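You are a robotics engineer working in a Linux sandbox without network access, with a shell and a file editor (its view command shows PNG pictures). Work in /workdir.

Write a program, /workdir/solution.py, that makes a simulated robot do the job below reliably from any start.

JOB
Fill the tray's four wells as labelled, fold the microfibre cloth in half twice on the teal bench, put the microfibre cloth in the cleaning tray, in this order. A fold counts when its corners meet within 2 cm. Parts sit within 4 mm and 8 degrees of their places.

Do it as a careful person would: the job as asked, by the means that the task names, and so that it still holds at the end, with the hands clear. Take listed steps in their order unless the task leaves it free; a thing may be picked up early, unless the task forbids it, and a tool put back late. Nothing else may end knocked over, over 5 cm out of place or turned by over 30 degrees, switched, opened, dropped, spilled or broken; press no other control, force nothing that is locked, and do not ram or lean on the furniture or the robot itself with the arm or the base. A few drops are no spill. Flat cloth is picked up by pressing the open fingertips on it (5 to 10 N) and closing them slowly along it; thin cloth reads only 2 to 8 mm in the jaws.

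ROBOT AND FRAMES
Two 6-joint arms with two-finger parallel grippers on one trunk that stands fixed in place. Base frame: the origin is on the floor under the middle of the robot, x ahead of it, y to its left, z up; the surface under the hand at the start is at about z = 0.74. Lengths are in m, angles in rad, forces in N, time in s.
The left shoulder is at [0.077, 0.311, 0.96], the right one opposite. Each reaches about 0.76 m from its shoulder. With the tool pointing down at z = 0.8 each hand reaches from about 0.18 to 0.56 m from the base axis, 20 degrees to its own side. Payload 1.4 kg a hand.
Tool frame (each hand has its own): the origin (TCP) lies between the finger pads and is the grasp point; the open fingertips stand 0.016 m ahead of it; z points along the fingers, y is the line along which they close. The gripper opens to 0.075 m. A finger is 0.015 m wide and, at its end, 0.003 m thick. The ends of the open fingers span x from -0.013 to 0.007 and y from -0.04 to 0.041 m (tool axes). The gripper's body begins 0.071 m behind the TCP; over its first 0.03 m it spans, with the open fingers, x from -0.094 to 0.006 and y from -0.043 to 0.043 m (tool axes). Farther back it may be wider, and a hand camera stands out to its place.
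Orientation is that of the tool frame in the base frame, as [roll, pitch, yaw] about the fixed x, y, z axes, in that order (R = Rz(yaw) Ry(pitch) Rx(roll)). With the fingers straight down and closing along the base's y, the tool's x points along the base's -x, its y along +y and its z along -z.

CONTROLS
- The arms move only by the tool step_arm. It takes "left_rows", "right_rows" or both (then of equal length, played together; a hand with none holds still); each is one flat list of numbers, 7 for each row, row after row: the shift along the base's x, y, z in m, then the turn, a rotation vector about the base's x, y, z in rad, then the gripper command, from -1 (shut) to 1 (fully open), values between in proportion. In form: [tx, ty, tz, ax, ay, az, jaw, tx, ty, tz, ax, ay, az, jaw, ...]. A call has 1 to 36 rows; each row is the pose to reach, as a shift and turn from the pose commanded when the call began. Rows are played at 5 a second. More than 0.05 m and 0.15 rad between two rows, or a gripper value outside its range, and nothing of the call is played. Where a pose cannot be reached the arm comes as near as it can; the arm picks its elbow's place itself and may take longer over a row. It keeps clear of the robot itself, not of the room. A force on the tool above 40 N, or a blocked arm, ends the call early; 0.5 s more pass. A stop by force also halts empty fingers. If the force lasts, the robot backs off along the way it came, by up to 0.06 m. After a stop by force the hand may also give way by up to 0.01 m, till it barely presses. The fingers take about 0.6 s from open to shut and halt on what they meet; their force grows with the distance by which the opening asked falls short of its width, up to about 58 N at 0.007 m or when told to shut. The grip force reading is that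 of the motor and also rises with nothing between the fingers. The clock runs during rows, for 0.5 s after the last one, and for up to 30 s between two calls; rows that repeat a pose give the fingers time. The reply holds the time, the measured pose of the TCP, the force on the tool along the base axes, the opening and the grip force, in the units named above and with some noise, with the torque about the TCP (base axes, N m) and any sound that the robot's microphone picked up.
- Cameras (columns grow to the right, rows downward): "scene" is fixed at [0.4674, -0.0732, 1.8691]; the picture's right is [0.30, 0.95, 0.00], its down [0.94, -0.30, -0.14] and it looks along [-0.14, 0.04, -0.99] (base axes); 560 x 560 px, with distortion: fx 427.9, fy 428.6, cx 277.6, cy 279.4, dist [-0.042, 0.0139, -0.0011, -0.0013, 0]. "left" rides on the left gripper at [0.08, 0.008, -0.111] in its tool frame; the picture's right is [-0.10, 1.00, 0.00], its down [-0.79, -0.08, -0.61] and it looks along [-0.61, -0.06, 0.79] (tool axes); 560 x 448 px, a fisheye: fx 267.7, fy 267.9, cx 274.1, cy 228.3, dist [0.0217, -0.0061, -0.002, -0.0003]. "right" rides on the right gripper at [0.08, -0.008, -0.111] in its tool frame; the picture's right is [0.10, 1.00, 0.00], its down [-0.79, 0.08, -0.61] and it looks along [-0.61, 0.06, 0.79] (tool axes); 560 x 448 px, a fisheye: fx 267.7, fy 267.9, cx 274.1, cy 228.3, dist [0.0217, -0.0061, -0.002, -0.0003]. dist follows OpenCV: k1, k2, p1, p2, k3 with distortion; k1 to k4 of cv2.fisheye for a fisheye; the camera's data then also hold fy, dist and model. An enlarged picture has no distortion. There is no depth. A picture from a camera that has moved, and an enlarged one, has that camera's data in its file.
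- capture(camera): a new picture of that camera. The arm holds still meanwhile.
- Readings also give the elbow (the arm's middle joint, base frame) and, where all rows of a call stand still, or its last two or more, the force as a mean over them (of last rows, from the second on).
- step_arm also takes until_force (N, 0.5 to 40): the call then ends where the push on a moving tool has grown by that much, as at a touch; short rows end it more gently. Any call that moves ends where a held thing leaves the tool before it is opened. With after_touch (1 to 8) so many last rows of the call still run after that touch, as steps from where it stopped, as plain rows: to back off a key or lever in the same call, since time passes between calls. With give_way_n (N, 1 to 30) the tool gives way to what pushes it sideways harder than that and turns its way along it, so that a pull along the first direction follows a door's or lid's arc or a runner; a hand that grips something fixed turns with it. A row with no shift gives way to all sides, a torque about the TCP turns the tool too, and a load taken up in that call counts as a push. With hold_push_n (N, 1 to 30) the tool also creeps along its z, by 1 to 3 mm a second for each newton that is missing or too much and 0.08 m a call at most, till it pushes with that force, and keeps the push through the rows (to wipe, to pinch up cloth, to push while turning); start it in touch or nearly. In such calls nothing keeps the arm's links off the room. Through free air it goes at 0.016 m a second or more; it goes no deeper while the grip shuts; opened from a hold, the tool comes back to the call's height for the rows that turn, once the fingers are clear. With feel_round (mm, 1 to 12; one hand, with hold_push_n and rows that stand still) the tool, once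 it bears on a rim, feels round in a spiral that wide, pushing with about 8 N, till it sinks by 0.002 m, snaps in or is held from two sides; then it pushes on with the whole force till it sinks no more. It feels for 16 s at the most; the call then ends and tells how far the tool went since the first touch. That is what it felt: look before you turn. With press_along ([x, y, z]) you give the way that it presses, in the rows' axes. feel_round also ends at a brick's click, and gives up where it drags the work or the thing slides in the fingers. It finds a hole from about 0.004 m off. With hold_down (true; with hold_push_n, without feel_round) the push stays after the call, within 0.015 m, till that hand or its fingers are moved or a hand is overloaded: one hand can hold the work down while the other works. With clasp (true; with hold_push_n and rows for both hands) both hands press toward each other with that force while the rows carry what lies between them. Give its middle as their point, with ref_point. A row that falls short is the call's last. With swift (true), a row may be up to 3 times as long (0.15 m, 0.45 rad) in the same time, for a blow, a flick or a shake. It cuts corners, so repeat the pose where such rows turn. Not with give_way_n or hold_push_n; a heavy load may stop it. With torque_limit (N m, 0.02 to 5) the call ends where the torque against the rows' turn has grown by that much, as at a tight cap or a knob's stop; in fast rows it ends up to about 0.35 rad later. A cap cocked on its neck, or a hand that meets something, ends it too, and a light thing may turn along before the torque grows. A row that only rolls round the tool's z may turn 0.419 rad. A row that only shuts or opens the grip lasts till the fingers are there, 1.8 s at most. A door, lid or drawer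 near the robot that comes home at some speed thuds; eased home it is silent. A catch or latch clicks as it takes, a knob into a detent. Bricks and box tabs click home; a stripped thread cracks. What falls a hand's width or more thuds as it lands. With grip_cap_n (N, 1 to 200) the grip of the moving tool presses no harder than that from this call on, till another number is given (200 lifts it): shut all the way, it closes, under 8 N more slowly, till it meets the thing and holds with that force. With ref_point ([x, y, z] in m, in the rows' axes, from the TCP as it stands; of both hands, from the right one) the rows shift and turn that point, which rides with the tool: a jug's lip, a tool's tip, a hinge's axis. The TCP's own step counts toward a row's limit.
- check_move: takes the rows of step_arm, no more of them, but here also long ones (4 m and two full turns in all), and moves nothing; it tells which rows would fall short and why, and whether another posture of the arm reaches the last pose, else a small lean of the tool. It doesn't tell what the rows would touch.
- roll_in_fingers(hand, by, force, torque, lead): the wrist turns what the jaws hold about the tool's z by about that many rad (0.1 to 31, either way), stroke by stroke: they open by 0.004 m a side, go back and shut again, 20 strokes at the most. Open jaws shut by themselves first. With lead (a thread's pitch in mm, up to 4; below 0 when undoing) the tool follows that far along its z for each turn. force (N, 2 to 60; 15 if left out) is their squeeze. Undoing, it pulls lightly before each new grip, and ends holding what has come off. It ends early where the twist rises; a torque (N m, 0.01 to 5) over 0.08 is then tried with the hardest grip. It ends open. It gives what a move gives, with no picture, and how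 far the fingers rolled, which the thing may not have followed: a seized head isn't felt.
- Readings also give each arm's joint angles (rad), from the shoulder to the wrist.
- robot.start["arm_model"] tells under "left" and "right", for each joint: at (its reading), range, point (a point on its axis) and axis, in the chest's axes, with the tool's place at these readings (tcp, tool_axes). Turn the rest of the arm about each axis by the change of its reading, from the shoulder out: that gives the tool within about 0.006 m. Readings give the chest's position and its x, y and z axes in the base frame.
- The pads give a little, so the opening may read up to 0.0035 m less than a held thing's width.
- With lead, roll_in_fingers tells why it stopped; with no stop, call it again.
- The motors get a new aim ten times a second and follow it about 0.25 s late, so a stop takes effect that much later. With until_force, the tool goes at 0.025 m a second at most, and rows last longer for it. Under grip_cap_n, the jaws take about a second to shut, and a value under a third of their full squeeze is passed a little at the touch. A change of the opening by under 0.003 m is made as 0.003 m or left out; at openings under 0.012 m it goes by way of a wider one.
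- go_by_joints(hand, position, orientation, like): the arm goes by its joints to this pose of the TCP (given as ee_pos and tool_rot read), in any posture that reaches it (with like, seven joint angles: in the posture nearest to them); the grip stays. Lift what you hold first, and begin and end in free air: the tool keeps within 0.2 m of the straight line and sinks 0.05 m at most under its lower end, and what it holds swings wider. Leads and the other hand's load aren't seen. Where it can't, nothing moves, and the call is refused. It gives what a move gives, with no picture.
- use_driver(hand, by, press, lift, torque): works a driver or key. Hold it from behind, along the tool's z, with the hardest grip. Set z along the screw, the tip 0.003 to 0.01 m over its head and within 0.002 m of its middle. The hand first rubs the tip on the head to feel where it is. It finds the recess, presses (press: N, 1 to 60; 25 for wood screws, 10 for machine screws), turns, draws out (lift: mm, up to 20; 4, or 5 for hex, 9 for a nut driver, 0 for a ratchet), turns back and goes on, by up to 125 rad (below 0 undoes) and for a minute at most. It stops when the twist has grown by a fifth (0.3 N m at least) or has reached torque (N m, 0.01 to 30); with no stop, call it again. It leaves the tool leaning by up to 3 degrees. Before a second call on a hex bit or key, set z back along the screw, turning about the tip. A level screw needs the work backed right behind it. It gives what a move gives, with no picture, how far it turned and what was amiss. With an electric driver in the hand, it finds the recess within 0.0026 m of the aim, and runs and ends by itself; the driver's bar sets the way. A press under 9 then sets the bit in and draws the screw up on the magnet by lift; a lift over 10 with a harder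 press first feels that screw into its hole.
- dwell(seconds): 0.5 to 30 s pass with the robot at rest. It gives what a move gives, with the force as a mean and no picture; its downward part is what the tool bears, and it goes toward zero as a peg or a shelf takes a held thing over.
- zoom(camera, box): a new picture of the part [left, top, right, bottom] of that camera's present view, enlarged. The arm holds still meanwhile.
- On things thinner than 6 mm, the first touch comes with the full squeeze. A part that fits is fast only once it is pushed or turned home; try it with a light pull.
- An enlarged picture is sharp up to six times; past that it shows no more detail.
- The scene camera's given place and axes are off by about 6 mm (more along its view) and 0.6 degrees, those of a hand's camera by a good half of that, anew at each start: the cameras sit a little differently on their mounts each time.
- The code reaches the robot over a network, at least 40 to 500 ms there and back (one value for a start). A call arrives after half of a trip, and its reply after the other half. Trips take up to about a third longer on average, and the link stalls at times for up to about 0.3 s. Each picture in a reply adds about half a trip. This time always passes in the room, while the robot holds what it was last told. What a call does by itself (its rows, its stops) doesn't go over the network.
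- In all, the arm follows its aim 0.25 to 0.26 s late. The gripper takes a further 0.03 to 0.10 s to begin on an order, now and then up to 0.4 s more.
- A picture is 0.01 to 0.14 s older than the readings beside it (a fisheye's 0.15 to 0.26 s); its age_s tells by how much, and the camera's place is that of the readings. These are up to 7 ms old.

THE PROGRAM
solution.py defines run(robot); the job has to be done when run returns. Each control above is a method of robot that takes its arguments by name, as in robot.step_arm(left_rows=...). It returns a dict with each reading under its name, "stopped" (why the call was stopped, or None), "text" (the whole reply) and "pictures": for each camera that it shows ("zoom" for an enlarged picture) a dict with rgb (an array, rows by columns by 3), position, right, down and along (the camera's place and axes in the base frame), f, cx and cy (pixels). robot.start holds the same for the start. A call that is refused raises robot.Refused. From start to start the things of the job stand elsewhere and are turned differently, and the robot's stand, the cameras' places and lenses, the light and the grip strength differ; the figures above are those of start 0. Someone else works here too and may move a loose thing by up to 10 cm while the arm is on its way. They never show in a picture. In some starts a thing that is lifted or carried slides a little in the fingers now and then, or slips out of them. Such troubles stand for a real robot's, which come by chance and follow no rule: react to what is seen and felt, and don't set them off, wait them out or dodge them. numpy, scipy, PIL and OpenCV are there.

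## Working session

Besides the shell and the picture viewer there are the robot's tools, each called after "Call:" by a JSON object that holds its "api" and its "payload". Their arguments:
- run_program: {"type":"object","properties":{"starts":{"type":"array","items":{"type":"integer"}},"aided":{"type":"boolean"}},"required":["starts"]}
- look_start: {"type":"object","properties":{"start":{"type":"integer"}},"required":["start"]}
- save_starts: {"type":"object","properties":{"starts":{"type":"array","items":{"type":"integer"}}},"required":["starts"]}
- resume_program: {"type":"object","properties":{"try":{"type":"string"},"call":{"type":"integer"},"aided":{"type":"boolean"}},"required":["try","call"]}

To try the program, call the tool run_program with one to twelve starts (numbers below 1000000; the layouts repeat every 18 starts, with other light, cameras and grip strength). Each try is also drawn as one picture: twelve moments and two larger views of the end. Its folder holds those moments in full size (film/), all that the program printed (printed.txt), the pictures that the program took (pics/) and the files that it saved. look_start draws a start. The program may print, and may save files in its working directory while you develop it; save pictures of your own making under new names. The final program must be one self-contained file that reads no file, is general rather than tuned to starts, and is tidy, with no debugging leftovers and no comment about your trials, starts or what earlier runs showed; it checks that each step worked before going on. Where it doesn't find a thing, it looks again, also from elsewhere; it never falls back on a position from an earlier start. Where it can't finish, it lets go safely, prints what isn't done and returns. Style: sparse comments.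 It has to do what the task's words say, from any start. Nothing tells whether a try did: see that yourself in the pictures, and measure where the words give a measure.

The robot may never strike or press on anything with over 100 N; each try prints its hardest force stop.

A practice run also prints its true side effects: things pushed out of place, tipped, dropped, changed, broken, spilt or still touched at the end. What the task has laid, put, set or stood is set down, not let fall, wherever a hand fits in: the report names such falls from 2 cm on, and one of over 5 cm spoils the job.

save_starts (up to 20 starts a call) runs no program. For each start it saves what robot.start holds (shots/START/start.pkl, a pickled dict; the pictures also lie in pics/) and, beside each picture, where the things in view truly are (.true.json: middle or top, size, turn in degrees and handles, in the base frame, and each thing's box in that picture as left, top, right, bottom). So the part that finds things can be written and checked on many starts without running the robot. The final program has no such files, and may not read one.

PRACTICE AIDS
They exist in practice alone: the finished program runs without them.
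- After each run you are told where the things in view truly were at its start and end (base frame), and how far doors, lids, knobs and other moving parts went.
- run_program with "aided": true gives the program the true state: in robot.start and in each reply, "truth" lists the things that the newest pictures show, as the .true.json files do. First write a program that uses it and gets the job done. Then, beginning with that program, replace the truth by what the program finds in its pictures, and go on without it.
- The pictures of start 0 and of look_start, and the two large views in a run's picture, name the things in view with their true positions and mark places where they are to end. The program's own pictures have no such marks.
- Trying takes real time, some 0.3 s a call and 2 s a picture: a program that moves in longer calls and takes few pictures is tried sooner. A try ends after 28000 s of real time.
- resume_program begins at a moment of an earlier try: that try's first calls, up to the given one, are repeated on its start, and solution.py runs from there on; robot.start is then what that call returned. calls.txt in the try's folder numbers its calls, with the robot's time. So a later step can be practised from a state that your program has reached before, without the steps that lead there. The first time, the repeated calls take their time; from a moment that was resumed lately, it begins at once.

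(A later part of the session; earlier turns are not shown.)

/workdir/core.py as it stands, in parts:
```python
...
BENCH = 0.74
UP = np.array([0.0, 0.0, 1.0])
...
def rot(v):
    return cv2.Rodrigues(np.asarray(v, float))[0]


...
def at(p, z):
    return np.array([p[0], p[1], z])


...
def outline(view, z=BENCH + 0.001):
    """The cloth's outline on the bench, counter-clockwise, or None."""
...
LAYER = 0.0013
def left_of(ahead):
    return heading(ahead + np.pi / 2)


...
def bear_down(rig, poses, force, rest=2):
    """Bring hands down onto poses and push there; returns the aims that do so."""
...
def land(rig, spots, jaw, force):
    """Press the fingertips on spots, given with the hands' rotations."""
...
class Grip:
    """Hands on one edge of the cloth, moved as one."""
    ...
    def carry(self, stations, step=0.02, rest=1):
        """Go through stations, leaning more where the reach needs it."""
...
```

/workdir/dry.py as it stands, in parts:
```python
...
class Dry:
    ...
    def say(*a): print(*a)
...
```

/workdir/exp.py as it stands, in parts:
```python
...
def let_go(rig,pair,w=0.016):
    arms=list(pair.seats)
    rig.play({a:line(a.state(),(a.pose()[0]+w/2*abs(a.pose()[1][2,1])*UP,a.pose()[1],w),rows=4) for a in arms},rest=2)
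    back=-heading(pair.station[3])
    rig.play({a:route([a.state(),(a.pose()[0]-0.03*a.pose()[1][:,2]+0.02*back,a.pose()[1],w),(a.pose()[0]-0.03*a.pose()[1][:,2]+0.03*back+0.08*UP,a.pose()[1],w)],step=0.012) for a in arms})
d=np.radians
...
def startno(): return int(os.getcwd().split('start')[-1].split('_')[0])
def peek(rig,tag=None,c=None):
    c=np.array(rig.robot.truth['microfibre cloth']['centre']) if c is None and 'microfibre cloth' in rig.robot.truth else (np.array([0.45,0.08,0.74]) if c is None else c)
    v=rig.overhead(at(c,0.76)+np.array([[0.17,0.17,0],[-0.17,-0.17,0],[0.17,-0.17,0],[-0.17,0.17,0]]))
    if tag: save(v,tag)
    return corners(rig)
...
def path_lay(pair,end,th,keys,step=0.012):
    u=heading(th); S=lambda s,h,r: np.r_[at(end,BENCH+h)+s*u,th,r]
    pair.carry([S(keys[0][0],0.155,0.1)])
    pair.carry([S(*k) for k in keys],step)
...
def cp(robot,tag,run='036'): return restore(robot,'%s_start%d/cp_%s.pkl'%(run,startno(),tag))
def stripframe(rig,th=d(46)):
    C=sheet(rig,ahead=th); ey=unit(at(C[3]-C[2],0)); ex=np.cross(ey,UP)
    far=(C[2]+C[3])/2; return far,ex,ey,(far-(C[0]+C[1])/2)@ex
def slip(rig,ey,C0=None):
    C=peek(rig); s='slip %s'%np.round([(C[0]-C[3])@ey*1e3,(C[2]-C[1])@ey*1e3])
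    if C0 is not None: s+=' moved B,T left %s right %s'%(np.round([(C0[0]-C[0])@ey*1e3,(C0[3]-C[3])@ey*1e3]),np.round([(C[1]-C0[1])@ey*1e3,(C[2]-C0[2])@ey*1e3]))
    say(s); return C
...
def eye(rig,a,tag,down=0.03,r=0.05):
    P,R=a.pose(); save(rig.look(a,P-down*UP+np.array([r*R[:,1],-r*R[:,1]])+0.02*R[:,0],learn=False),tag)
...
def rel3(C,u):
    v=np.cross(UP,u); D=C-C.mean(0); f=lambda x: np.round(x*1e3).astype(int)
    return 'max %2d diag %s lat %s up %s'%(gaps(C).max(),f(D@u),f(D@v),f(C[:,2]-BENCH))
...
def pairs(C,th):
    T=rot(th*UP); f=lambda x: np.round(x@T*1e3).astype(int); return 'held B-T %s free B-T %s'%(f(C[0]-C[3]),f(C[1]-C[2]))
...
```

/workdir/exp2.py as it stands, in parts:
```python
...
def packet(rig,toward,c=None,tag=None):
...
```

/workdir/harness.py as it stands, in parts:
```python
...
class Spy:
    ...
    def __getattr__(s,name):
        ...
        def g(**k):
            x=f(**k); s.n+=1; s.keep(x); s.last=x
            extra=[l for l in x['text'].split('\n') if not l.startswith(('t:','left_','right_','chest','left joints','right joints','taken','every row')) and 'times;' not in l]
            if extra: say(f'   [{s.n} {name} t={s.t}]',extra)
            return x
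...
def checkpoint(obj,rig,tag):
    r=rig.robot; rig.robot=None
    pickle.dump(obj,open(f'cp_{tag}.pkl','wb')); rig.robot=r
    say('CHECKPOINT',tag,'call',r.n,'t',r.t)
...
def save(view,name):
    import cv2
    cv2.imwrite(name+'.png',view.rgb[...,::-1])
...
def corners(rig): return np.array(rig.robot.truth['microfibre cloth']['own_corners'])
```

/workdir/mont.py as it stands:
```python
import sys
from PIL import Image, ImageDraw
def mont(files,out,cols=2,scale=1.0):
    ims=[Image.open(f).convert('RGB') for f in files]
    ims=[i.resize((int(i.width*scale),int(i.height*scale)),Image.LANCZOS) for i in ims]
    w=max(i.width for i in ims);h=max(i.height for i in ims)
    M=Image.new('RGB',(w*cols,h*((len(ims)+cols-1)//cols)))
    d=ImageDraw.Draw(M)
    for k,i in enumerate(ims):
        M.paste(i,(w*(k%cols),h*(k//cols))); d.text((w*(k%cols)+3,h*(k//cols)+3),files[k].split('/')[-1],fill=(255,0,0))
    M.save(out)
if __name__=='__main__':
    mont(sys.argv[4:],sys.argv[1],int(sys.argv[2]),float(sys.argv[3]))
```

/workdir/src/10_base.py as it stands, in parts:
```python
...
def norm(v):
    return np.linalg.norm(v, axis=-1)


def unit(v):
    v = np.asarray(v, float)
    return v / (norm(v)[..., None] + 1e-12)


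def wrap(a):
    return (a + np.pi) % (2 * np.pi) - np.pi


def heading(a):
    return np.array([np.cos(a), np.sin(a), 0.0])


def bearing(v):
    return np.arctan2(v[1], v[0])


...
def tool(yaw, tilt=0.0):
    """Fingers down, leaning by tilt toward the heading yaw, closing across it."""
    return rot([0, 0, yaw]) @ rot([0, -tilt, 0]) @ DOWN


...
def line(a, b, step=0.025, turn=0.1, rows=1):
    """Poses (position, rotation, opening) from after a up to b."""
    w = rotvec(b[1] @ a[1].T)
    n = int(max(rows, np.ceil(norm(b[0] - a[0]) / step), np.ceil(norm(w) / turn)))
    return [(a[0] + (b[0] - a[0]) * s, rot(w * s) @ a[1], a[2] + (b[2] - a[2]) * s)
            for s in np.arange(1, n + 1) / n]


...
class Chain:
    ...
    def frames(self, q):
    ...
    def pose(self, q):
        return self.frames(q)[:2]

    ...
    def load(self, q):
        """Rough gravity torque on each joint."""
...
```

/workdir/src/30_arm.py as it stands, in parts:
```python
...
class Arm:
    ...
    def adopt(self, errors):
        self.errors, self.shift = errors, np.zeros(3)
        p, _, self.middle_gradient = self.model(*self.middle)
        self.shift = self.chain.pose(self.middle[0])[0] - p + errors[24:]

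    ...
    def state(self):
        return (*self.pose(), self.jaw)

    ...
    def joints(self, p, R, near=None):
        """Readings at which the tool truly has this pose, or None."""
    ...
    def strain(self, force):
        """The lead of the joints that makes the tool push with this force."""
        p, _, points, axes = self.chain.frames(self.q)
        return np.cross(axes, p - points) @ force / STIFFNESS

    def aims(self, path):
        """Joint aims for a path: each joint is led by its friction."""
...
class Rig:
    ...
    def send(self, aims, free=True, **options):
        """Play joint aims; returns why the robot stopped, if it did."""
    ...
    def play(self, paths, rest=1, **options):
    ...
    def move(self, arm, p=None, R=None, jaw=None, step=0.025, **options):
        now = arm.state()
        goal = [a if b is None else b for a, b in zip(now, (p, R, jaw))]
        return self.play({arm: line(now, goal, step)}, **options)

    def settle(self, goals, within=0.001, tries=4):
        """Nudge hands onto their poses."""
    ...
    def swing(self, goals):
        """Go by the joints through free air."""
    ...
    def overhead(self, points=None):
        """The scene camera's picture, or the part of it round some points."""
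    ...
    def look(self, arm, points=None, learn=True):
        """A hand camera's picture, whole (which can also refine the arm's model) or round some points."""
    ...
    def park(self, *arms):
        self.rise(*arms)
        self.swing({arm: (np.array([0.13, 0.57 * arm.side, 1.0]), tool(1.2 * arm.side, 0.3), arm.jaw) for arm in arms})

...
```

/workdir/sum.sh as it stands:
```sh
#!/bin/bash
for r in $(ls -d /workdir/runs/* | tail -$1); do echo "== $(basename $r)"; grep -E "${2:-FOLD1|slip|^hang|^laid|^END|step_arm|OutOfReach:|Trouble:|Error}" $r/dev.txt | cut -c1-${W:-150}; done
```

View /workdir/tmp/m.png

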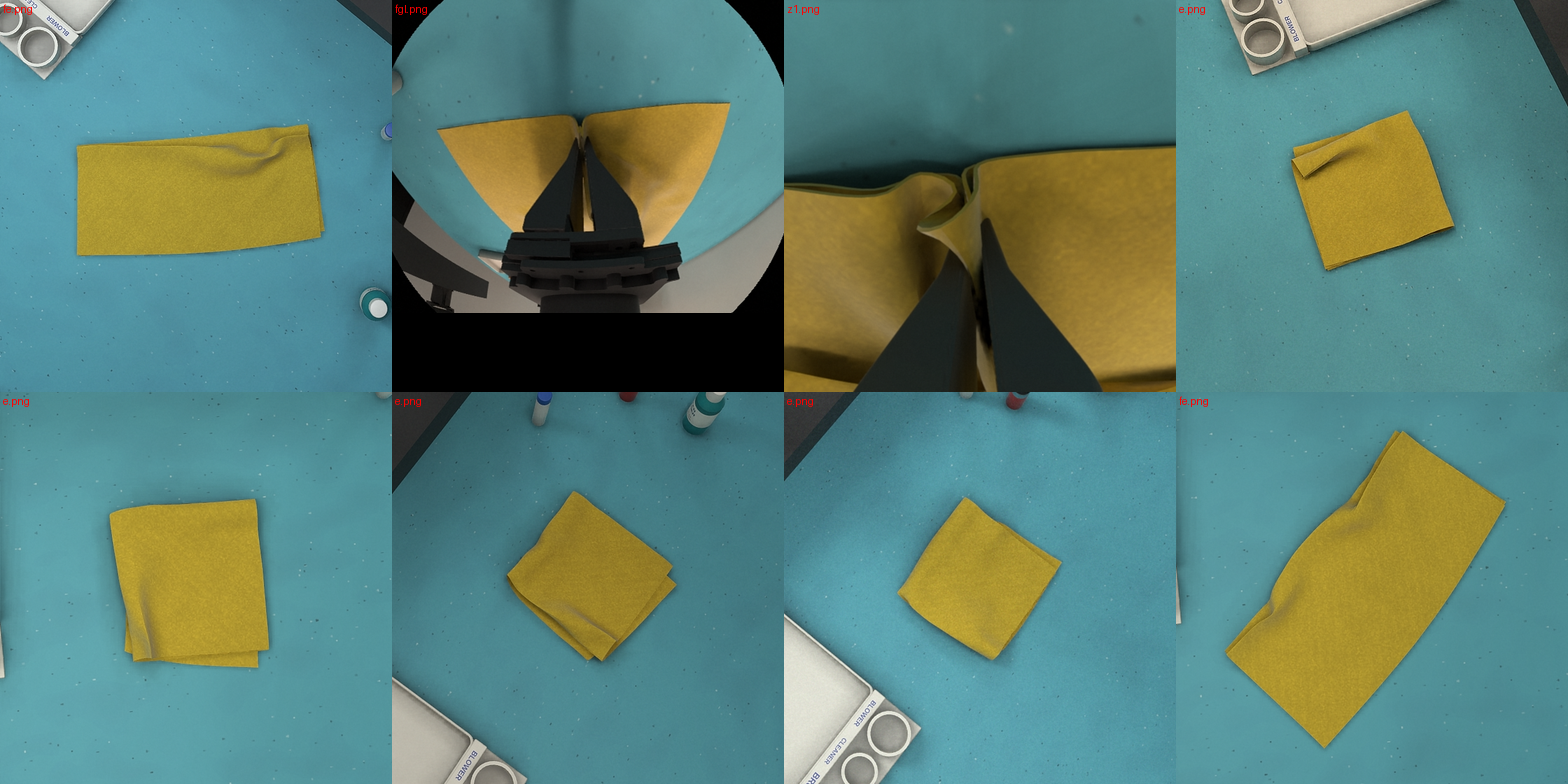

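```bash
cd /workdir; cat >> exp2.py <<'E'
def lay2(pair,end=(0.40,0.06),th=d(40),roll=0.8):
    rig=pair.rig; m=pair.station; pair.carry([np.r_[m[:3]+0.15*UP,m[3],0]],0.015)
    path_lay(pair,np.r_[end,0],th,[(0.195,0.135,0.1),(0.15,0.112,0.28),(0,0.012,roll)])
    let_go(rig,pair,0.036); rig.park(*rig.arms); C=peek(rig,'e'); say('END',rel3(C,heading(th+d(45)))); checkpoint(rig,rig,'f2')
def spat_pose(tip,yaw,rho,w):
    R=rot(yaw*UP)@rot([0,-rho,0])@tool(-np.pi/2); s=-np.sign(R[2,1])
    return tip-R@[0.002,s*(w/2+0.003),0.016],R,w
def fold_edge(rig,th):
    c=outline(rig.overhead()).mean(0); v=rig.overhead(c+np.array([[0.13,0.13,0],[-0.13,-0.13,0],[0.13,-0.13,0],[-0.13,0.13,0]]))
    P=outline(v,BENCH+0.004); turn=np.radians(cv2.minAreaRect(P[:,:2].astype(np.float32)*1000)[2]); turn=th+wrap(4*(turn-th))/4
    u,s=heading(turn),left_of(turn); mid=((P@s).min()+(P@s).max())/2; band=P[np.abs(P@s-mid)<0.02]
    return at(mid*s+(band@u).min()*u,BENCH),turn,np.ptp(band@u)
def spatula(rig,th=d(40),rho=d(60),w=0.04,depth=0.035,force=3,hold=False):
    a=rig.right; F,yaw,length=fold_edge(rig,th); u=heading(yaw); say('edge',F,'yaw %.0f len %.0f'%(np.degrees(yaw),length*1e3)); C0=corners(rig)
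    S=lambda s,h,w=w: spat_pose(F+s*u+h*UP,yaw,rho,w)
    if hold:
        L=rig.left; spot=at(F+0.075*u,BENCH+4*LAYER); R=tool(yaw-np.pi/2,d(25)); rig.swing({L:(at(spot,0.84),R,0.0)}); land(rig,{L:(spot,R)},0.0,5)
    rig.swing({a:S(-0.025,0.07)}); rig.play({a:line(a.state(),S(-0.018,0.006),0.012)}); rig.settle({a:S(-0.018,0.005)},0.0015,2)
    Z=lambda t: save(rig.look(a,F+0.02*u+np.array([0.045*u,-0.045*u]),learn=False),'s'+t)
    bear_down(rig,{a:S(-0.018,0)[:2]},force); Z('0'); push=a.strain(-force*UP)
    p,R=a.pose(); path=a.aims([(p+s*u,R,w) for s in np.linspace(0,depth+0.018,12)[1:]])
    rig.send({a:[(q+push,j) for q,j in path+path[-1:]*2]},free=False); Z('1'); C=peek(rig,'s1o'); say('slid',np.round((C-C0)@u*1e3),rel3(C,heading(yaw+d(45))))
    P=a.pose()[0]; rig.play({a:line(a.state(),(P+0.002*UP,R,0.0),rows=8)},rest=3); Z('2'); say('open %.1f'%(a.opening*1e3),rel3(peek(rig),heading(yaw+d(45))))
    if hold: rig.move(L,L.pose()[0]+0.05*UP); rig.park(L)
    g=Grip(rig,[a],yaw); checkpoint(g,rig,'sp'); return g,rho
def to_tray(g,rho):
    rig=g.rig; a=rig.right; rig.overhead(); B=np.array(rig.robot.truth['tray']['top']); m=g.station; u=heading(m[3])
    g.carry([np.r_[m[:3]+0.03*u+0.07*UP,m[3],-0.2],np.r_[m[:3]+0.05*u+0.17*UP,m[3],-0.3]],0.015); say('hang',rel3(peek(rig,'tu'),heading(m[3]+d(45)))); eye(rig,a,'th',0.07,0.1)
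    end=at(B+[0,-0.05,0],0.744); S=lambda s,h,r: np.r_[end+[0,s,h],d(90),r-rho]
    g.carry([S(0.19,0.18,0.3)]); g.carry([S(0.17,0.145,0.3),S(0.12,0.1,0.45),S(0,0.012,0.85)],0.012); say('laid',rel3(peek(rig,'tl'),heading(d(135))))
    let_go(rig,g,0.02); rig.park(a); C=peek(rig,'te'); say('TRAY',rel3(C,heading(d(135))),C.mean(0)-B)
E
cat > solution.py <<'E'
import sys; sys.path.insert(0,'/workdir')
from exp2 import *
@guarded
def run(robot):
    s=startno(); pair=cp(robot,"g2",{136:'076',137:'077',166:'080',172:'081',173:'082'}[s]); lay2(pair); to_tray(*spatula(pair.rig))
E
python dry.py 077_start137 g2 -1 2>&1 | tail -20; ls runs/077_start137/pics | tail -3
```

```text
END max  0 diag [0 0 0 0] lat [0 0 0 0] up [1 1 1 1]
edge [0.3319 0.0885 0.74  ] yaw -4 len 161
e "/workdir/solution.py", line 5, in run
    s=startno(); pair=cp(robot,"g2",{136:'076',137:'077',166:'080',172:'081',173:'082'}[s]); lay2(pair); to_tray(*spatula(pair.rig))
                                                                                                                  ~~~~~~~^^^^^^^^^^
  File "/workdir/exp2.py", line 180, in spatula
    rig.swing({a:S(-0.025,0.07)}); rig.play({a:line(a.state(),S(-0.018,0.006),0.012)}); rig.settle({a:S(-0.018,0.005)},0.0015,2)
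    ~~~~~~~~~^^^^^^^^^^^^^^^^^^^^
  File "/workdir/core.py", line 582, in swing
    raise OutOfReach(f'the {arm.name} hand cannot reach {np.round(p, 2)}')
core.OutOfReach: the right hand cannot reach [0.3  0.09 0.84]

089_zoom.png
100_zoom.json
100_zoom.png
```

```bash
cd /workdir; cat > tmp/reach2.py <<'E'
import sys; sys.path.insert(0,'/workdir')
from exp2 import *
import pickle
rig=pickle.load(open('runs/077_start137/cp_f2.pkl','rb')); L,Rr=rig.arms
for a in rig.arms: a.adopt(ERROR_MEAN)
for yaw in (25,35,45):
  for rho in (50,60,68):
    for s in (-0.025,0.035):
        p,R,w=spat_pose(np.array([0.385,0.047,0.74])+s*heading(d(yaw)),d(yaw),d(rho),0.04); q=Rr.joints(p,R)
        print(yaw,rho,s,None if q is None else (np.round(q,2),np.round(Rr.chain.frames(q)[2][[3,4]],2).tolist()))
for B in ((0.313,-0.215),(0.413,-0.365),(0.463,-0.315)):
  for (s,h,r) in [(0.19,0.18,0.3),(0.12,0.1,0.45),(0,0.012,0.85)]:
    p,R,w=spat_pose(np.array([B[0],B[1]-0.05+s,0.744+h]),d(90),r,0); print(B,s,Rr.joints(p,R))
E
python tmp/reach2.py
```

```text
25 50 -0.025 (array([ 0.86,  0.68,  2.38, -0.76,  1.89,  1.85]), [[0.23, -0.1, 0.92], [0.29, -0.04, 0.9]])
25 50 0.035 (array([ 0.79,  0.77,  2.13, -0.62,  1.84,  1.81]), [[0.28, -0.07, 0.92], [0.34, -0.01, 0.91]])
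25 60 -0.025 (array([ 0.89,  0.81,  2.47, -1.15,  1.96,  1.81]), [[0.21, -0.12, 0.89], [0.26, -0.05, 0.89]])
25 60 0.035 (array([ 0.82,  0.86,  2.23, -0.98,  1.9 ,  1.77]), [[0.26, -0.09, 0.89], [0.32, -0.03, 0.89]])
25 68 -0.025 (array([ 0.91,  0.96,  2.49, -1.46,  2.01,  1.76]), [[0.19, -0.13, 0.86], [0.25, -0.06, 0.87]])
25 68 0.035 (array([ 0.83,  0.97,  2.27, -1.27,  1.94,  1.73]), [[0.24, -0.1, 0.86], [0.3, -0.04, 0.87]])
35 50 -0.025 (array([ 0.77,  0.69,  2.39, -0.82,  1.7 ,  1.68]), [[0.25, -0.12, 0.92], [0.31, -0.06, 0.91]])
35 50 0.035 (array([ 0.75,  0.78,  2.12, -0.64,  1.68,  1.66]), [[0.3, -0.08, 0.92], [0.36, -0.02, 0.91]])
35 60 -0.025 (array([ 0.79,  0.82,  2.48, -1.21,  1.72,  1.66]), [[0.23, -0.13, 0.89], [0.28, -0.07, 0.89]])
35 60 0.035 (array([ 0.76,  0.87,  2.22, -1.01,  1.7 ,  1.64]), [[0.27, -0.1, 0.89], [0.33, -0.04, 0.89]])
35 68 -0.025 None
35 68 0.035 (array([ 0.76,  0.98,  2.26, -1.29,  1.71,  1.63]), [[0.26, -0.11, 0.86], [0.32, -0.05, 0.87]])
45 50 -0.025 (array([ 0.69,  0.7 ,  2.36, -0.8 ,  1.5 ,  1.51]), [[0.27, -0.13, 0.92], [0.33, -0.08, 0.91]])
45 50 0.035 (array([ 0.71,  0.8 ,  2.08, -0.62,  1.51,  1.52]), [[0.31, -0.09, 0.92], [0.37, -0.03, 0.91]])
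45 60 -0.025 (array([ 0.69,  0.83,  2.45, -1.19,  1.48,  1.52]), [[0.25, -0.15, 0.89], [0.31, -0.09, 0.89]])
45 60 0.035 (array([ 0.7 ,  0.88,  2.19, -0.99,  1.5 ,  1.53]), [[0.29, -0.11, 0.89], [0.35, -0.05, 0.89]])
45 68 -0.025 (array([ 0.68,  0.97,  2.47, -1.5 ,  1.47,  1.53]), [[0.23, -0.16, 0.86], [0.3, -0.11, 0.87]])
45 68 0.035 (array([ 0.7 ,  0.98,  2.23, -1.27,  1.49,  1.54]), [[0.28, -0.12, 0.86], [0.34, -0.06, 0.87]])
(0.313, -0.215) 0.19 [0.5272 0.2528 1.7323 0.9999 1.3111 0.5472]
(0.313, -0.215) 0.12 [0.2565 0.2519 2.1153 0.6512 1.1346 0.2833]
(0.313, -0.215) 0 [-0.323   0.7357  2.043   0.7127  0.775  -0.4695]
(0.413, -0.365) 0.19 [0.06   0.4993 1.3854 1.2367 1.27   0.0627]
(0.413, -0.365) 0.12 [-0.1777  0.6304  1.5446  1.0511  1.1266 -0.197 ]
(0.413, -0.365) 0 [-0.5599  1.2886  0.8894  1.5101  0.8787 -0.7598]
(0.463, -0.315) 0.19 [0.1634 0.7464 0.9859 1.3559 1.2735 0.1707]
(0.463, -0.315) 0.12 [-0.0481  0.7845  1.278   1.1002  1.1195 -0.0536]
(0.463, -0.315) 0 [-0.4192  1.372   0.7002  1.5045  0.812  -0.5941]
```

Call:
{"api": "resume_program", "payload": {"try": "077_start137", "call": 70, "aided": true}}

```text
start 137: the program ran to its end; ended at 220 s after 34 calls; force stops 1, the hardest at 40 N; side effects: none; picture: runs/089_start137/film.png
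truly, at the start (base frame, m): air blower middle [0.444, 0.444, 0.792], turned -100.0 degrees; screen cleaner middle [0.265, 0.491, 0.794], turned -112.0 degrees; dust brush middle [0.248, 0.429, 0.781], turned -83.0 degrees; swab tube middle [0.235, 0.329, 0.779], turned -120.0 degrees; microfibre cloth middle [0.398, 0.103, 0.742], its own corners [[0.239, 0.259, 0.741], [0.239, -0.054, 0.741], [0.558, -0.049, 0.741], [0.554, 0.256, 0.741]], 96% lying open; teal bench top [0.498, -0.225, 0.74], turned -90.0 degrees; tray top [0.313, -0.215, 0.744], turned -90.0 degrees; cleaning tray middle [0.35, -0.215, 0.754], turned -90.0 degrees
truly, at the end (base frame, m): air blower middle [0.444, 0.444, 0.792], turned -100.0 degrees; screen cleaner middle [0.265, 0.491, 0.794], turned -112.0 degrees; dust brush middle [0.248, 0.429, 0.781], turned -83.0 degrees; swab tube middle [0.235, 0.329, 0.779], turned -120.0 degrees; microfibre cloth middle [0.497, 0.135, 0.754], its own corners [[0.499, 0.226, 0.742], [0.5, 0.228, 0.744], [0.499, 0.231, 0.746], [0.496, 0.215, 0.741]], 18% lying open; teal bench top [0.498, -0.225, 0.74], turned -90.0 degrees; tray top [0.313, -0.217, 0.744], turned -90.0 degrees; bridge bar middle [0.214, -0.615, 0.745], turned -90.0 degrees; thumb nut middle [0.27, -0.615, 0.747], turned 0.0 degrees; white phone middle [0.283, -0.49, 0.745], turned -90.0 degrees; thumb nut middle [0.328, -0.615, 0.747], turned 0.0 degrees; pressure plate middle [0.283, -0.74, 0.748], turned -90.0 degrees; green pad middle [0.423, -0.45, 0.744], turned 0.0 degrees; red pad middle [0.423, -0.78, 0.744], turned 0.0 degrees
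```

Call:
{"api": "resume_program", "payload": {"try": "076_start136", "call": 70, "aided": true}}

```text
start 136: the program ran to its end; ended at 214 s after 35 calls; force stops 1, the hardest at 40 N; side effects: none; picture: runs/090_start136/film.png
truly, at the start (base frame, m): air blower middle [0.205, 0.399, 0.792], turned -126.0 degrees; screen cleaner middle [0.426, 0.351, 0.794], turned -79.0 degrees; dust brush middle [0.328, 0.337, 0.781], turned 8.0 degrees; swab tube middle [0.248, 0.232, 0.779], turned -112.0 degrees; microfibre cloth middle [0.441, 0.057, 0.742], its own corners [[0.249, 0.17, 0.741], [0.324, -0.133, 0.741], [0.633, -0.053, 0.741], [0.557, 0.242, 0.741]], 99% lying open; teal bench top [0.498, -0.275, 0.74], turned -90.0 degrees; tray top [0.313, -0.265, 0.744], turned -90.0 degrees; cleaning tray middle [0.35, -0.265, 0.754], turned -90.0 degrees
truly, at the end (base frame, m): air blower middle [0.205, 0.399, 0.792], turned -126.0 degrees; screen cleaner middle [0.426, 0.351, 0.794], turned -79.0 degrees; dust brush middle [0.328, 0.337, 0.781], turned 8.0 degrees; swab tube middle [0.248, 0.232, 0.779], turned -112.0 degrees; microfibre cloth middle [0.478, 0.128, 0.746], its own corners [[0.5, 0.229, 0.743], [0.518, 0.228, 0.744], [0.499, 0.237, 0.744], [0.501, 0.22, 0.741]], 27% lying open; teal bench top [0.498, -0.275, 0.74], turned -90.0 degrees; tray top [0.313, -0.265, 0.744], turned -90.0 degrees; bridge bar middle [0.214, -0.665, 0.745], turned -90.0 degrees; white phone middle [0.283, -0.54, 0.745], turned -90.0 degrees; thumb nut middle [0.27, -0.665, 0.747], turned 0.0 degrees; thumb nut middle [0.328, -0.665, 0.747], turned 0.0 degrees; pressure plate middle [0.283, -0.79, 0.748], turned -90.0 degrees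; green pad middle [0.423, -0.5, 0.744], turned 0.0 degrees
```

```bash
cd /workdir; W=150 ./sum.sh 2 "."; rm -f tmp/m.png; python mont.py tmp/m.png 6 0.45 $(for r in $(ls -d runs/* | tail -2); do echo $r/e.png $r/s0.png $r/s1.png $r/s2.png $r/th.png $r/te.png; done)
```

```text
== 089_start137
   [3 step_arm t=152.8] ['left hand out of reach, approached as far as the arm can: row 21 (row 21: the arm would meet the other arm; short by 0.005 m
END max 17 diag [  1   3   6 -10] lat [ 0 -1  0  2] up [2 4 6 1]
CHECKPOINT f2 call 8 t 168.4
edge [0.4622 0.0987 0.74  ] yaw 41 len 113
   [17 step_arm t=186.6] ['stops so far: 1, the hardest at 40 N', 'stopped in row 7 (right hand): the force on the tool passed its limit at 40 N (the 
slid [0. 0. 0. 0.] max 17 diag [  1   3   6 -10] lat [ 0 -1  0  2] up [2 4 6 1]
   [20 step_arm t=190.4] ['stops so far: 1, the hardest at 40 N']
open 0.0 max 17 diag [  1   3   6 -10] lat [ 0 -1  0  2] up [2 4 6 1]
CHECKPOINT sp call 22 t 190.4
   [24 step_arm t=195.6] ['stops so far: 1, the hardest at 40 N']
hang max 17 diag [  1   3   6 -10] lat [ 0 -1  0  2] up [2 4 6 1]
   [27 step_arm t=200.7] ['stops so far: 1, the hardest at 40 N']
   [28 step_arm t=206.7] ['stops so far: 1, the hardest at 40 N']
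laid max 17 diag [ 0  1  4 -5] lat [-1 -3 -5  9] up [2 4 6 1]
   [30 step_arm t=209.2] ['stops so far: 1, the hardest at 40 N']
   [31 step_arm t=212.8] ['stops so far: 1, the hardest at 40 N']
   [32 step_arm t=214.6] ['stops so far: 1, the hardest at 40 N']
   [33 step_arm t=219.5] ['stops so far: 1, the hardest at 40 N']
TRAY max 17 diag [ 0  1  4 -5] lat [-1 -3 -5  9] up [2 4 6 1] [ 0.1855  0.44   -0.0007]
== 090_start136
   [3 step_arm t=150.8] ['left hand out of reach, approached as far as the arm can: row 24 (row 24: the arm would meet the other arm; short by 0.013 m
END max 21 diag [ 0  1  8 -9] lat [  5 -13   6   3] up [3 4 4 1]
CHECKPOINT f2 call 9 t 167.6
edge [0.4124 0.0859 0.74  ] yaw 31 len 162
   [18 step_arm t=183.2] ['stops so far: 1, the hardest at 40 N', 'stopped in row 4 (right hand): the force on the tool passed its limit at 40 N (the 
slid [0. 0. 0. 0.] max 21 diag [-1  3  7 -9] lat [  4 -13   7   1] up [3 4 4 1]
   [21 step_arm t=187.0] ['stops so far: 1, the hardest at 40 N']
open 0.0 max 21 diag [-1  3  7 -9] lat [  4 -13   7   1] up [3 4 4 1]
CHECKPOINT sp call 23 t 187.0
   [25 step_arm t=191.4] ['stops so far: 1, the hardest at 40 N']
hang max 21 diag [-1  3  7 -9] lat [  4 -13   7   1] up [3 4 4 1]
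   [28 step_arm t=196.1] ['stops so far: 1, the hardest at 40 N']
   [29 step_arm t=202.1] ['stops so far: 1, the hardest at 40 N']
laid max 21 diag [  4 -10  10  -4] lat [ 3 -9 -2  8] up [3 4 4 1]
   [31 step_arm t=204.1] ['stops so far: 1, the hardest at 40 N']
   [32 step_arm t=207.5] ['stops so far: 1, the hardest at 40 N']
   [33 step_arm t=209.2] ['stops so far: 1, the hardest at 40 N']
   [34 step_arm t=213.8] ['stops so far: 1, the hardest at 40 N']
TRAY max 21 diag [  4 -10  10  -4] lat [ 3 -9 -2  8] up [3 4 4 1] [ 0.1915  0.4935 -0.001 ]
```

View /workdir/tmp/m.png

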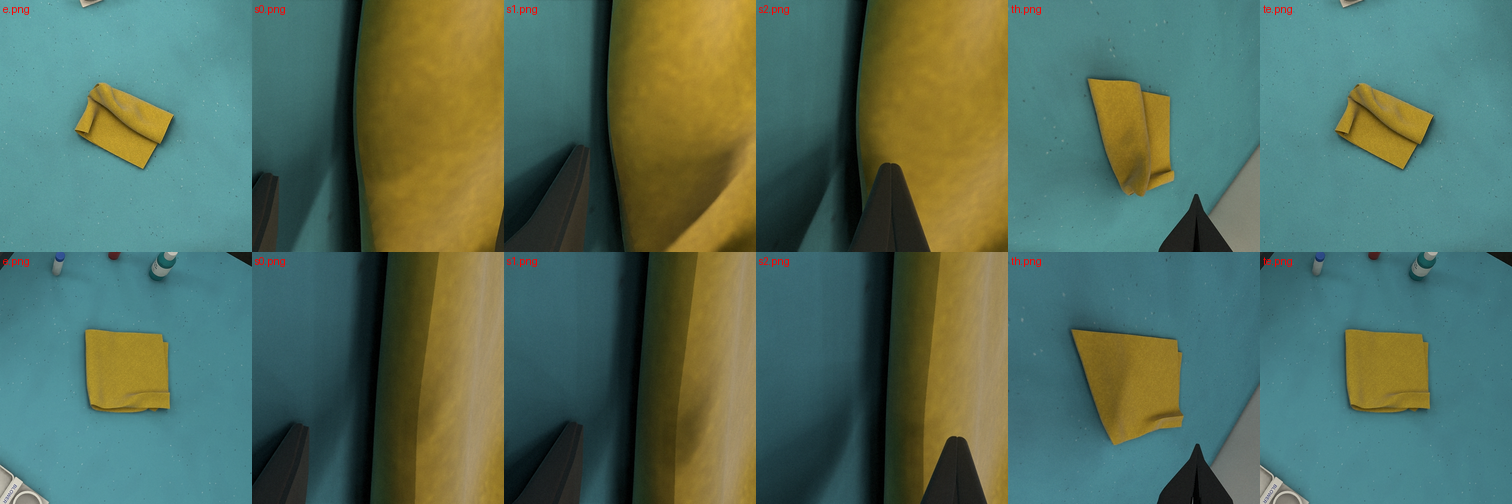

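```bash
cd /workdir; cat >> exp2.py <<'E'
def stroke(rig,a,R,start,shift,force=3,pace=0.004):
    land(rig,{a:(start,R)},0.0,force); P=a.pose()[0]; push=a.strain(-force*UP); n=int(norm(shift)/pace)+2
    path=a.aims([(P+shift*s,R,0.0) for s in np.arange(1,n+1)/n]); rig.send({a:[(q+push,j) for q,j in path+path[-1:]*2]},free=False)
    say('  start off',np.round((P+toe(R)-start)*1e3),'moved',np.round((a.pose()[0]-P)*1e3),'of',np.round(shift*1e3))
def tipdrag(rig,over=0.003,rounds=2):
    a=rig.left; K,u,wd=packet(rig,d(45),tag='b'); v=np.cross(UP,u); al=unit(u-v); ac=unit(u+v); say('before',rel3(corners(rig),u))
    R=tool(bearing(-ac),d(5)); rig.swing({a:(at(K,0.82),R,0.0)})
    for k in range(rounds):
        C=corners(rig); i=np.argmax(C@al); others=np.delete(C,i,0); nxt=np.sort(C@al)[-3 if np.sort(C@al)[-1]-np.sort(C@al)[-2]<0.006 else -2]
        prot=C[i]@al-nxt; say('corner',i,'protrudes %.0f'%(prot*1e3))
        if prot<0.006: break
        start=at(C[i]-0.012*ac-0.001*al,BENCH+LAYER); eye(rig,a,'a%d'%k,0.06,0.04)
        stroke(rig,a,R,start,(prot-0.004+over)*(ac-al)); say('  pushed',rel3(peek(rig),u)); eye(rig,a,'p%d'%k,0.015,0.04)
        rig.move(a,a.pose()[0]+0.04*UP,step=0.01); say('  lifted',rel3(peek(rig),u))
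    eye(rig,a,'z',0.05,0.04); rig.park(a); say('END',rel3(peek(rig,'e'),u))
E
cat > solution.py <<'E'
import sys; sys.path.insert(0,'/workdir')
from exp2 import *
@guarded
def run(robot):
    s=startno(); tipdrag(cp(robot,"f2",{136:'079',137:'036',172:'081',173:'082'}[s]))
E
sed -i "s/and 'times;' not in l\]/and 'times;' not in l and not l.startswith('stops so far')]/" harness.py
```

```text
(no output)
```

Call:
{"api": "resume_program", "payload": {"try": "082_start173", "call": 78, "aided": true}}

```text
start 173: the program ran to its end; ended at 219 s after 27 calls; force stops 0; side effects: none; picture: runs/091_start173/film.png
truly, at the start (base frame, m): air blower middle [0.444, 0.444, 0.792], turned -100.0 degrees; screen cleaner middle [0.265, 0.491, 0.794], turned -112.0 degrees; dust brush middle [0.248, 0.429, 0.781], turned -83.0 degrees; swab tube middle [0.235, 0.329, 0.779], turned -120.0 degrees; microfibre cloth middle [0.398, 0.103, 0.742], its own corners [[0.239, 0.259, 0.741], [0.239, -0.054, 0.741], [0.558, -0.049, 0.741], [0.554, 0.256, 0.741]], 96% lying open; teal bench top [0.498, -0.225, 0.74], turned -90.0 degrees; tray top [0.313, -0.215, 0.744], turned -90.0 degrees; cleaning tray middle [0.35, -0.215, 0.754], turned -90.0 degrees
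truly, at the end (base frame, m): air blower middle [0.444, 0.444, 0.792], turned -100.0 degrees; screen cleaner middle [0.265, 0.491, 0.794], turned -112.0 degrees; dust brush middle [0.248, 0.429, 0.781], turned -83.0 degrees; swab tube middle [0.235, 0.329, 0.779], turned -120.0 degrees; microfibre cloth middle [0.414, 0.096, 0.746], its own corners [[0.498, 0.167, 0.742], [0.481, 0.178, 0.741], [0.481, 0.178, 0.743], [0.473, 0.169, 0.741]], 26% lying open; teal bench top [0.498, -0.225, 0.74], turned -90.0 degrees; tray top [0.313, -0.215, 0.744], turned -90.0 degrees; bridge bar middle [0.214, -0.615, 0.745], turned -90.0 degrees; thumb nut middle [0.27, -0.615, 0.747], turned 0.0 degrees; white phone middle [0.283, -0.49, 0.745], turned -90.0 degrees; thumb nut middle [0.328, -0.615, 0.747], turned 0.0 degrees; pressure plate middle [0.283, -0.74, 0.748], turned -90.0 degrees; green pad middle [0.423, -0.45, 0.744], turned 0.0 degrees; red pad middle [0.423, -0.78, 0.744], turned 0.0 degrees
```

Call:
{"api": "resume_program", "payload": {"try": "079_start136", "call": 79, "aided": true}}

```text
start 136: the program ran to its end; ended at 202 s after 27 calls; force stops 0; side effects: none; picture: runs/092_start136/film.png
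truly, at the start (base frame, m): air blower middle [0.205, 0.399, 0.792], turned -126.0 degrees; screen cleaner middle [0.426, 0.351, 0.794], turned -79.0 degrees; dust brush middle [0.328, 0.337, 0.781], turned 8.0 degrees; swab tube middle [0.248, 0.232, 0.779], turned -112.0 degrees; microfibre cloth middle [0.441, 0.057, 0.742], its own corners [[0.249, 0.17, 0.741], [0.324, -0.133, 0.741], [0.633, -0.053, 0.741], [0.557, 0.242, 0.741]], 99% lying open; teal bench top [0.498, -0.275, 0.74], turned -90.0 degrees; tray top [0.313, -0.265, 0.744], turned -90.0 degrees; cleaning tray middle [0.35, -0.265, 0.754], turned -90.0 degrees
truly, at the end (base frame, m): air blower middle [0.205, 0.399, 0.792], turned -126.0 degrees; screen cleaner middle [0.426, 0.351, 0.794], turned -79.0 degrees; dust brush middle [0.328, 0.337, 0.781], turned 8.0 degrees; swab tube middle [0.248, 0.232, 0.779], turned -112.0 degrees; microfibre cloth middle [0.42, 0.089, 0.745], its own corners [[0.491, 0.162, 0.743], [0.509, 0.154, 0.745], [0.492, 0.172, 0.742], [0.488, 0.157, 0.741]], 27% lying open; teal bench top [0.498, -0.275, 0.74], turned -90.0 degrees; tray top [0.313, -0.265, 0.744], turned -90.0 degrees; bridge bar middle [0.214, -0.665, 0.745], turned -90.0 degrees; white phone middle [0.283, -0.54, 0.745], turned -90.0 degrees; thumb nut middle [0.27, -0.665, 0.747], turned 0.0 degrees; thumb nut middle [0.328, -0.665, 0.747], turned 0.0 degrees; pressure plate middle [0.283, -0.79, 0.748], turned -90.0 degrees; green pad middle [0.423, -0.5, 0.744], turned 0.0 degrees
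```

Call:
{"api": "resume_program", "payload": {"try": "036_start137", "call": 82, "aided": true}}

```text
start 137: the program ran to its end; ended at 216 s after 26 calls; force stops 0; side effects: none; picture: runs/093_start137/film.png
truly, at the start (base frame, m): air blower middle [0.444, 0.444, 0.792], turned -100.0 degrees; screen cleaner middle [0.265, 0.491, 0.794], turned -112.0 degrees; dust brush middle [0.248, 0.429, 0.781], turned -83.0 degrees; swab tube middle [0.235, 0.329, 0.779], turned -120.0 degrees; microfibre cloth middle [0.398, 0.103, 0.742], its own corners [[0.239, 0.259, 0.741], [0.239, -0.054, 0.741], [0.558, -0.049, 0.741], [0.554, 0.256, 0.741]], 96% lying open; teal bench top [0.498, -0.225, 0.74], turned -90.0 degrees; tray top [0.313, -0.215, 0.744], turned -90.0 degrees; cleaning tray middle [0.35, -0.215, 0.754], turned -90.0 degrees
truly, at the end (base frame, m): air blower middle [0.444, 0.444, 0.792], turned -100.0 degrees; screen cleaner middle [0.265, 0.491, 0.794], turned -112.0 degrees; dust brush middle [0.248, 0.429, 0.781], turned -83.0 degrees; swab tube middle [0.235, 0.329, 0.779], turned -120.0 degrees; microfibre cloth middle [0.406, 0.094, 0.746], its own corners [[0.491, 0.158, 0.742], [0.49, 0.156, 0.744], [0.481, 0.169, 0.745], [0.469, 0.172, 0.741]], 27% lying open; teal bench top [0.498, -0.225, 0.74], turned -90.0 degrees; tray top [0.313, -0.215, 0.744], turned -90.0 degrees; bridge bar middle [0.214, -0.615, 0.745], turned -90.0 degrees; thumb nut middle [0.27, -0.615, 0.747], turned 0.0 degrees; white phone middle [0.283, -0.49, 0.745], turned -90.0 degrees; thumb nut middle [0.328, -0.615, 0.747], turned 0.0 degrees; pressure plate middle [0.283, -0.74, 0.748], turned -90.0 degrees; green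 pad middle [0.423, -0.45, 0.744], turned 0.0 degrees; red pad middle [0.423, -0.78, 0.744], turned 0.0 degrees
```

```bash
cd /workdir; W=150 ./sum.sh 3 "."; rm -f tmp/m.png; python mont.py tmp/m.png 4 0.55 $(for r in $(ls -d runs/* | tail -3); do echo $r/a0.png $r/p0.png $r/z.png $r/e.png; done)
```

```text
== 091_start173
before max 27 diag [  5   3   2 -10] lat [-16   5   5   6] up [2 1 3 1]
corner 0 protrudes 17
  start off [-2.  2. -1.] moved [-10.  13.   0.] of [-15.  17.   0.]
  pushed max 23 diag [  6   3   2 -10] lat [-13   4   5   4] up [0 1 3 1]
  lifted max 25 diag [  6   2   2 -10] lat [-15   5   6   4] up [2 2 3 1]
corner 0 protrudes 17
  start off [-2.  2. -1.] moved [-9.  9.  0.] of [-15.  17.   0.]
  pushed max 23 diag [  7   2   2 -11] lat [-13   5   5   3] up [0 1 3 1]
  lifted max 25 diag [  7   2   2 -10] lat [-14   5   5   4] up [2 1 3 1]
END max 25 diag [  7   2   2 -10] lat [-14   5   5   4] up [2 1 3 1]
== 092_start136
before max 26 diag [-2  5  5 -8] lat [  3 -15  10   1] up [3 6 2 1]
corner 1 protrudes 18
  start off [ 0.  0. -0.] moved [-8. 11.  0.] of [-15.  18.   0.]
  pushed max 23 diag [-3  5  5 -8] lat [  4 -13   9   1] up [1 0 7 1]
  lifted max 24 diag [-2  6  5 -8] lat [  4 -14  10   1] up [3 5 2 1]
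corner 1 protrudes 18
  start off [-0.  1. -1.] moved [-7.  9.  1.] of [-15.  18.   0.]
  pushed max 24 diag [-3  6  5 -8] lat [  4 -14   9   1] up [1 0 6 1]
  lifted max 25 diag [-3  6  5 -8] lat [  3 -15  10   1] up [3 5 2 1]
END max 25 diag [-3  6  5 -8] lat [  3 -15  10   1] up [3 5 2 1]
== 093_start137
before max 29 diag [ 2 -1  3 -4] lat [-10 -12   5  17] up [2 4 5 1]
corner 0 protrudes 10
  start off [ 2. -1. -2.] moved [-0.  2. -0.] of [-9.  9.  0.]
  pushed max 26 diag [ 1 -1  3 -3] lat [-10 -11   5  16] up [1 2 6 1]
  lifted max 28 diag [ 1  0  3 -4] lat [-10 -11   6  16] up [2 4 5 1]
corner 1 protrudes 10
  start off [2. 0. 0.] moved [-3.  4.  0.] of [-9.  9.  0.]
  pushed max 26 diag [ 2  0  2 -4] lat [-10 -11   5  15] up [0 1 4 1]
  lifted max 27 diag [ 2  0  2 -4] lat [-10 -11   5  15] up [2 4 5 1]
END max 27 diag [ 2  0  2 -4] lat [-10 -11   5  15] up [2 4 5 1]
```

View /workdir/tmp/m.png

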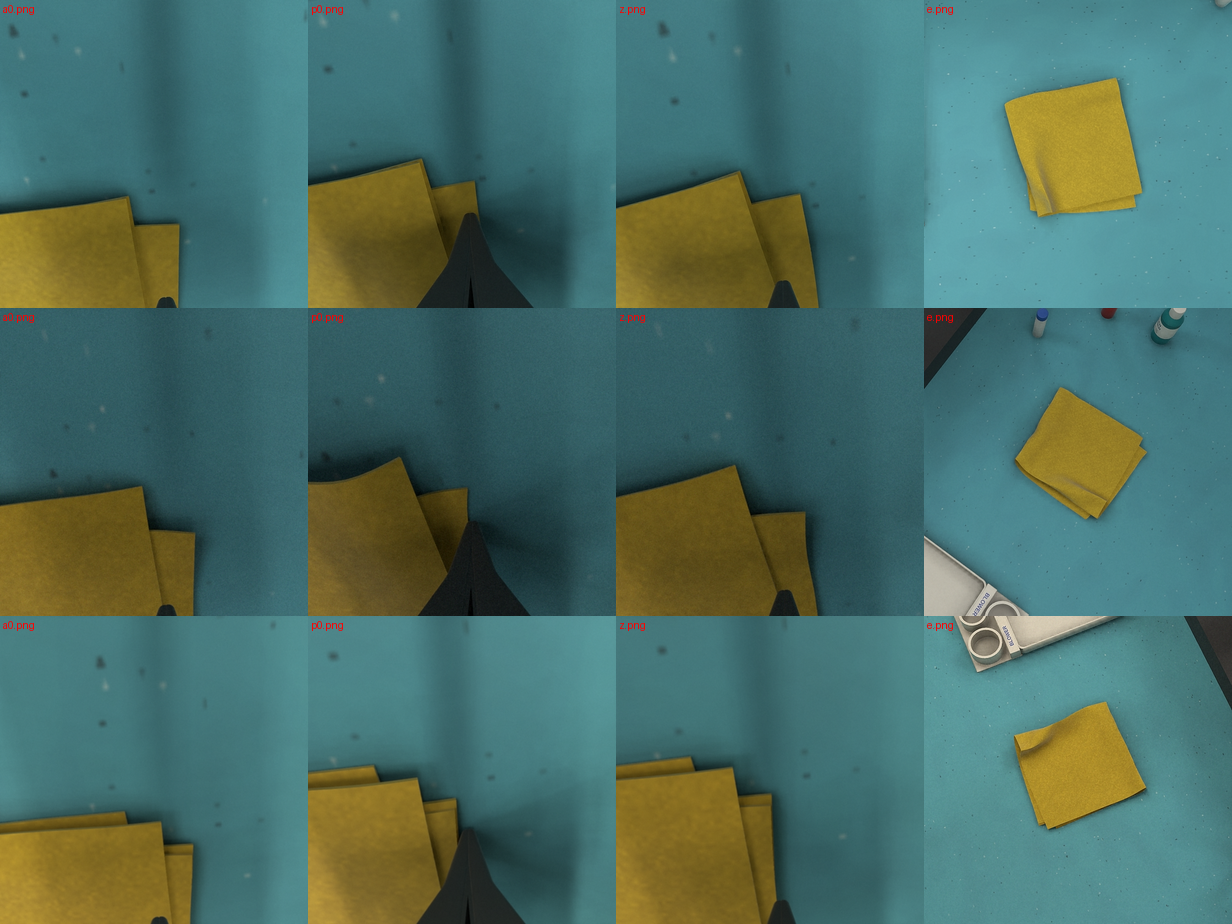

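```bash
cd /workdir; cat >> exp2.py <<'E'
def light(rig,force=14,gap=0.0,cap=3,insets=(0.016,0.022),tilts=(8,44),w=0.074,th=d(46)):
    L,Rr=rig.arms; far,ex,ey,width=stripframe(rig,th); ah=bearing(ex)-np.pi/2; say('PARAM',force,gap,cap,'strip',pairs(corners(rig),ah))
    spots=[at(far-insets[0]*ex,BENCH+2*LAYER),at(far-(width-insets[1])*ex,BENCH+2*LAYER)]
    G={a:(p,tool(ah-a.side*np.pi/2,d(t))) for a,p,t in zip(rig.arms,spots,tilts)}
    rig.swing({a:(at(g[0],0.83)-0.03*(a.side<0)*ex,g[1],w) for a,g in G.items()})
    aims=land(rig,G,w,8); aims[L]=aims[L]+L.strain(-(force-8)*UP)
    rig.send({a:[(q,w)]*3 for a,q in aims.items()},free=False); C0=peek(rig)
    Z=lambda t: save(rig.look(L,at(far,0.755)+np.array([0.035*ey,-0.035*ey]),learn=False),'z'+t)
    rig.send({a:[(q,0.02)]*4 for a,q in aims.items()},free=False); slip(rig,ey,C0); Z('0')
    rig.send({Rr:[(aims[Rr],0)]*4},free=False)
    rig.send({L:[(aims[L],gap)]*8},free=False,**(dict(grip_cap_n=cap) if cap else {}))
    say('open',*[np.round(a.opening*1e3,1) for a in G],'grip',L.grip); slip(rig,ey,C0); Z('1')
    pair=Grip(rig,list(G),ah); checkpoint(pair,rig,'g2')
    m=pair.station; pair.carry([np.r_[m[:3]+0.05*UP,m[3],0]],0.015); slip(rig,ey,C0); say('open',L.opening); eye(rig,L,'z2',0.0,0.035)
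    pair.carry([np.r_[m[:3]+0.15*UP,m[3],0]],0.015)
    path_lay(pair,np.array([0.365,0.09,0]),0,[(0.195,0.135,0.1),(0.15,0.112,0.28),(0,0.012,0.8)])
    let_go(rig,pair,0.036); rig.park(*rig.arms); C=peek(rig,'e'); say('END',rel3(C,heading(d(45)))); checkpoint(rig,rig,'f2')
E
cat > solution.py <<'E'
import sys; sys.path.insert(0,'/workdir')
from exp2 import *
@guarded
def run(robot):
    light(cp(robot,"f1"),**{136:dict(cap=2),173:dict(cap=0,gap=0.008),172:dict(cap=0,gap=0.0065)}[startno()])
E
```

```text
(no output)
```

Call:
{"api": "resume_program", "payload": {"try": "036_start136", "call": 57, "aided": true}}

```text
start 136: the program ran to its end; ended at 163 s after 27 calls; force stops 0; side effects: none; picture: runs/094_start136/film.png
truly, at the start (base frame, m): air blower middle [0.205, 0.399, 0.792], turned -126.0 degrees; screen cleaner middle [0.426, 0.351, 0.794], turned -79.0 degrees; dust brush middle [0.328, 0.337, 0.781], turned 8.0 degrees; swab tube middle [0.248, 0.232, 0.779], turned -112.0 degrees; microfibre cloth middle [0.441, 0.057, 0.742], its own corners [[0.249, 0.17, 0.741], [0.324, -0.133, 0.741], [0.633, -0.053, 0.741], [0.557, 0.242, 0.741]], 99% lying open; teal bench top [0.498, -0.275, 0.74], turned -90.0 degrees; tray top [0.313, -0.265, 0.744], turned -90.0 degrees; cleaning tray middle [0.35, -0.265, 0.754], turned -90.0 degrees
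truly, at the end (base frame, m): air blower middle [0.205, 0.399, 0.792], turned -126.0 degrees; screen cleaner middle [0.426, 0.351, 0.794], turned -79.0 degrees; dust brush middle [0.328, 0.337, 0.781], turned 8.0 degrees; swab tube middle [0.248, 0.232, 0.779], turned -112.0 degrees; microfibre cloth middle [0.431, 0.081, 0.745], its own corners [[0.501, 0.163, 0.743], [0.526, 0.121, 0.752], [0.503, 0.156, 0.744], [0.498, 0.158, 0.741]], 28% lying open; teal bench top [0.498, -0.275, 0.74], turned -90.0 degrees; tray top [0.313, -0.265, 0.744], turned -90.0 degrees; bridge bar middle [0.214, -0.665, 0.745], turned -90.0 degrees; white phone middle [0.283, -0.54, 0.745], turned -90.0 degrees; thumb nut middle [0.27, -0.665, 0.747], turned 0.0 degrees; thumb nut middle [0.328, -0.665, 0.747], turned 0.0 degrees; pressure plate middle [0.283, -0.79, 0.748], turned -90.0 degrees; green pad middle [0.423, -0.5, 0.744], turned 0.0 degrees
```

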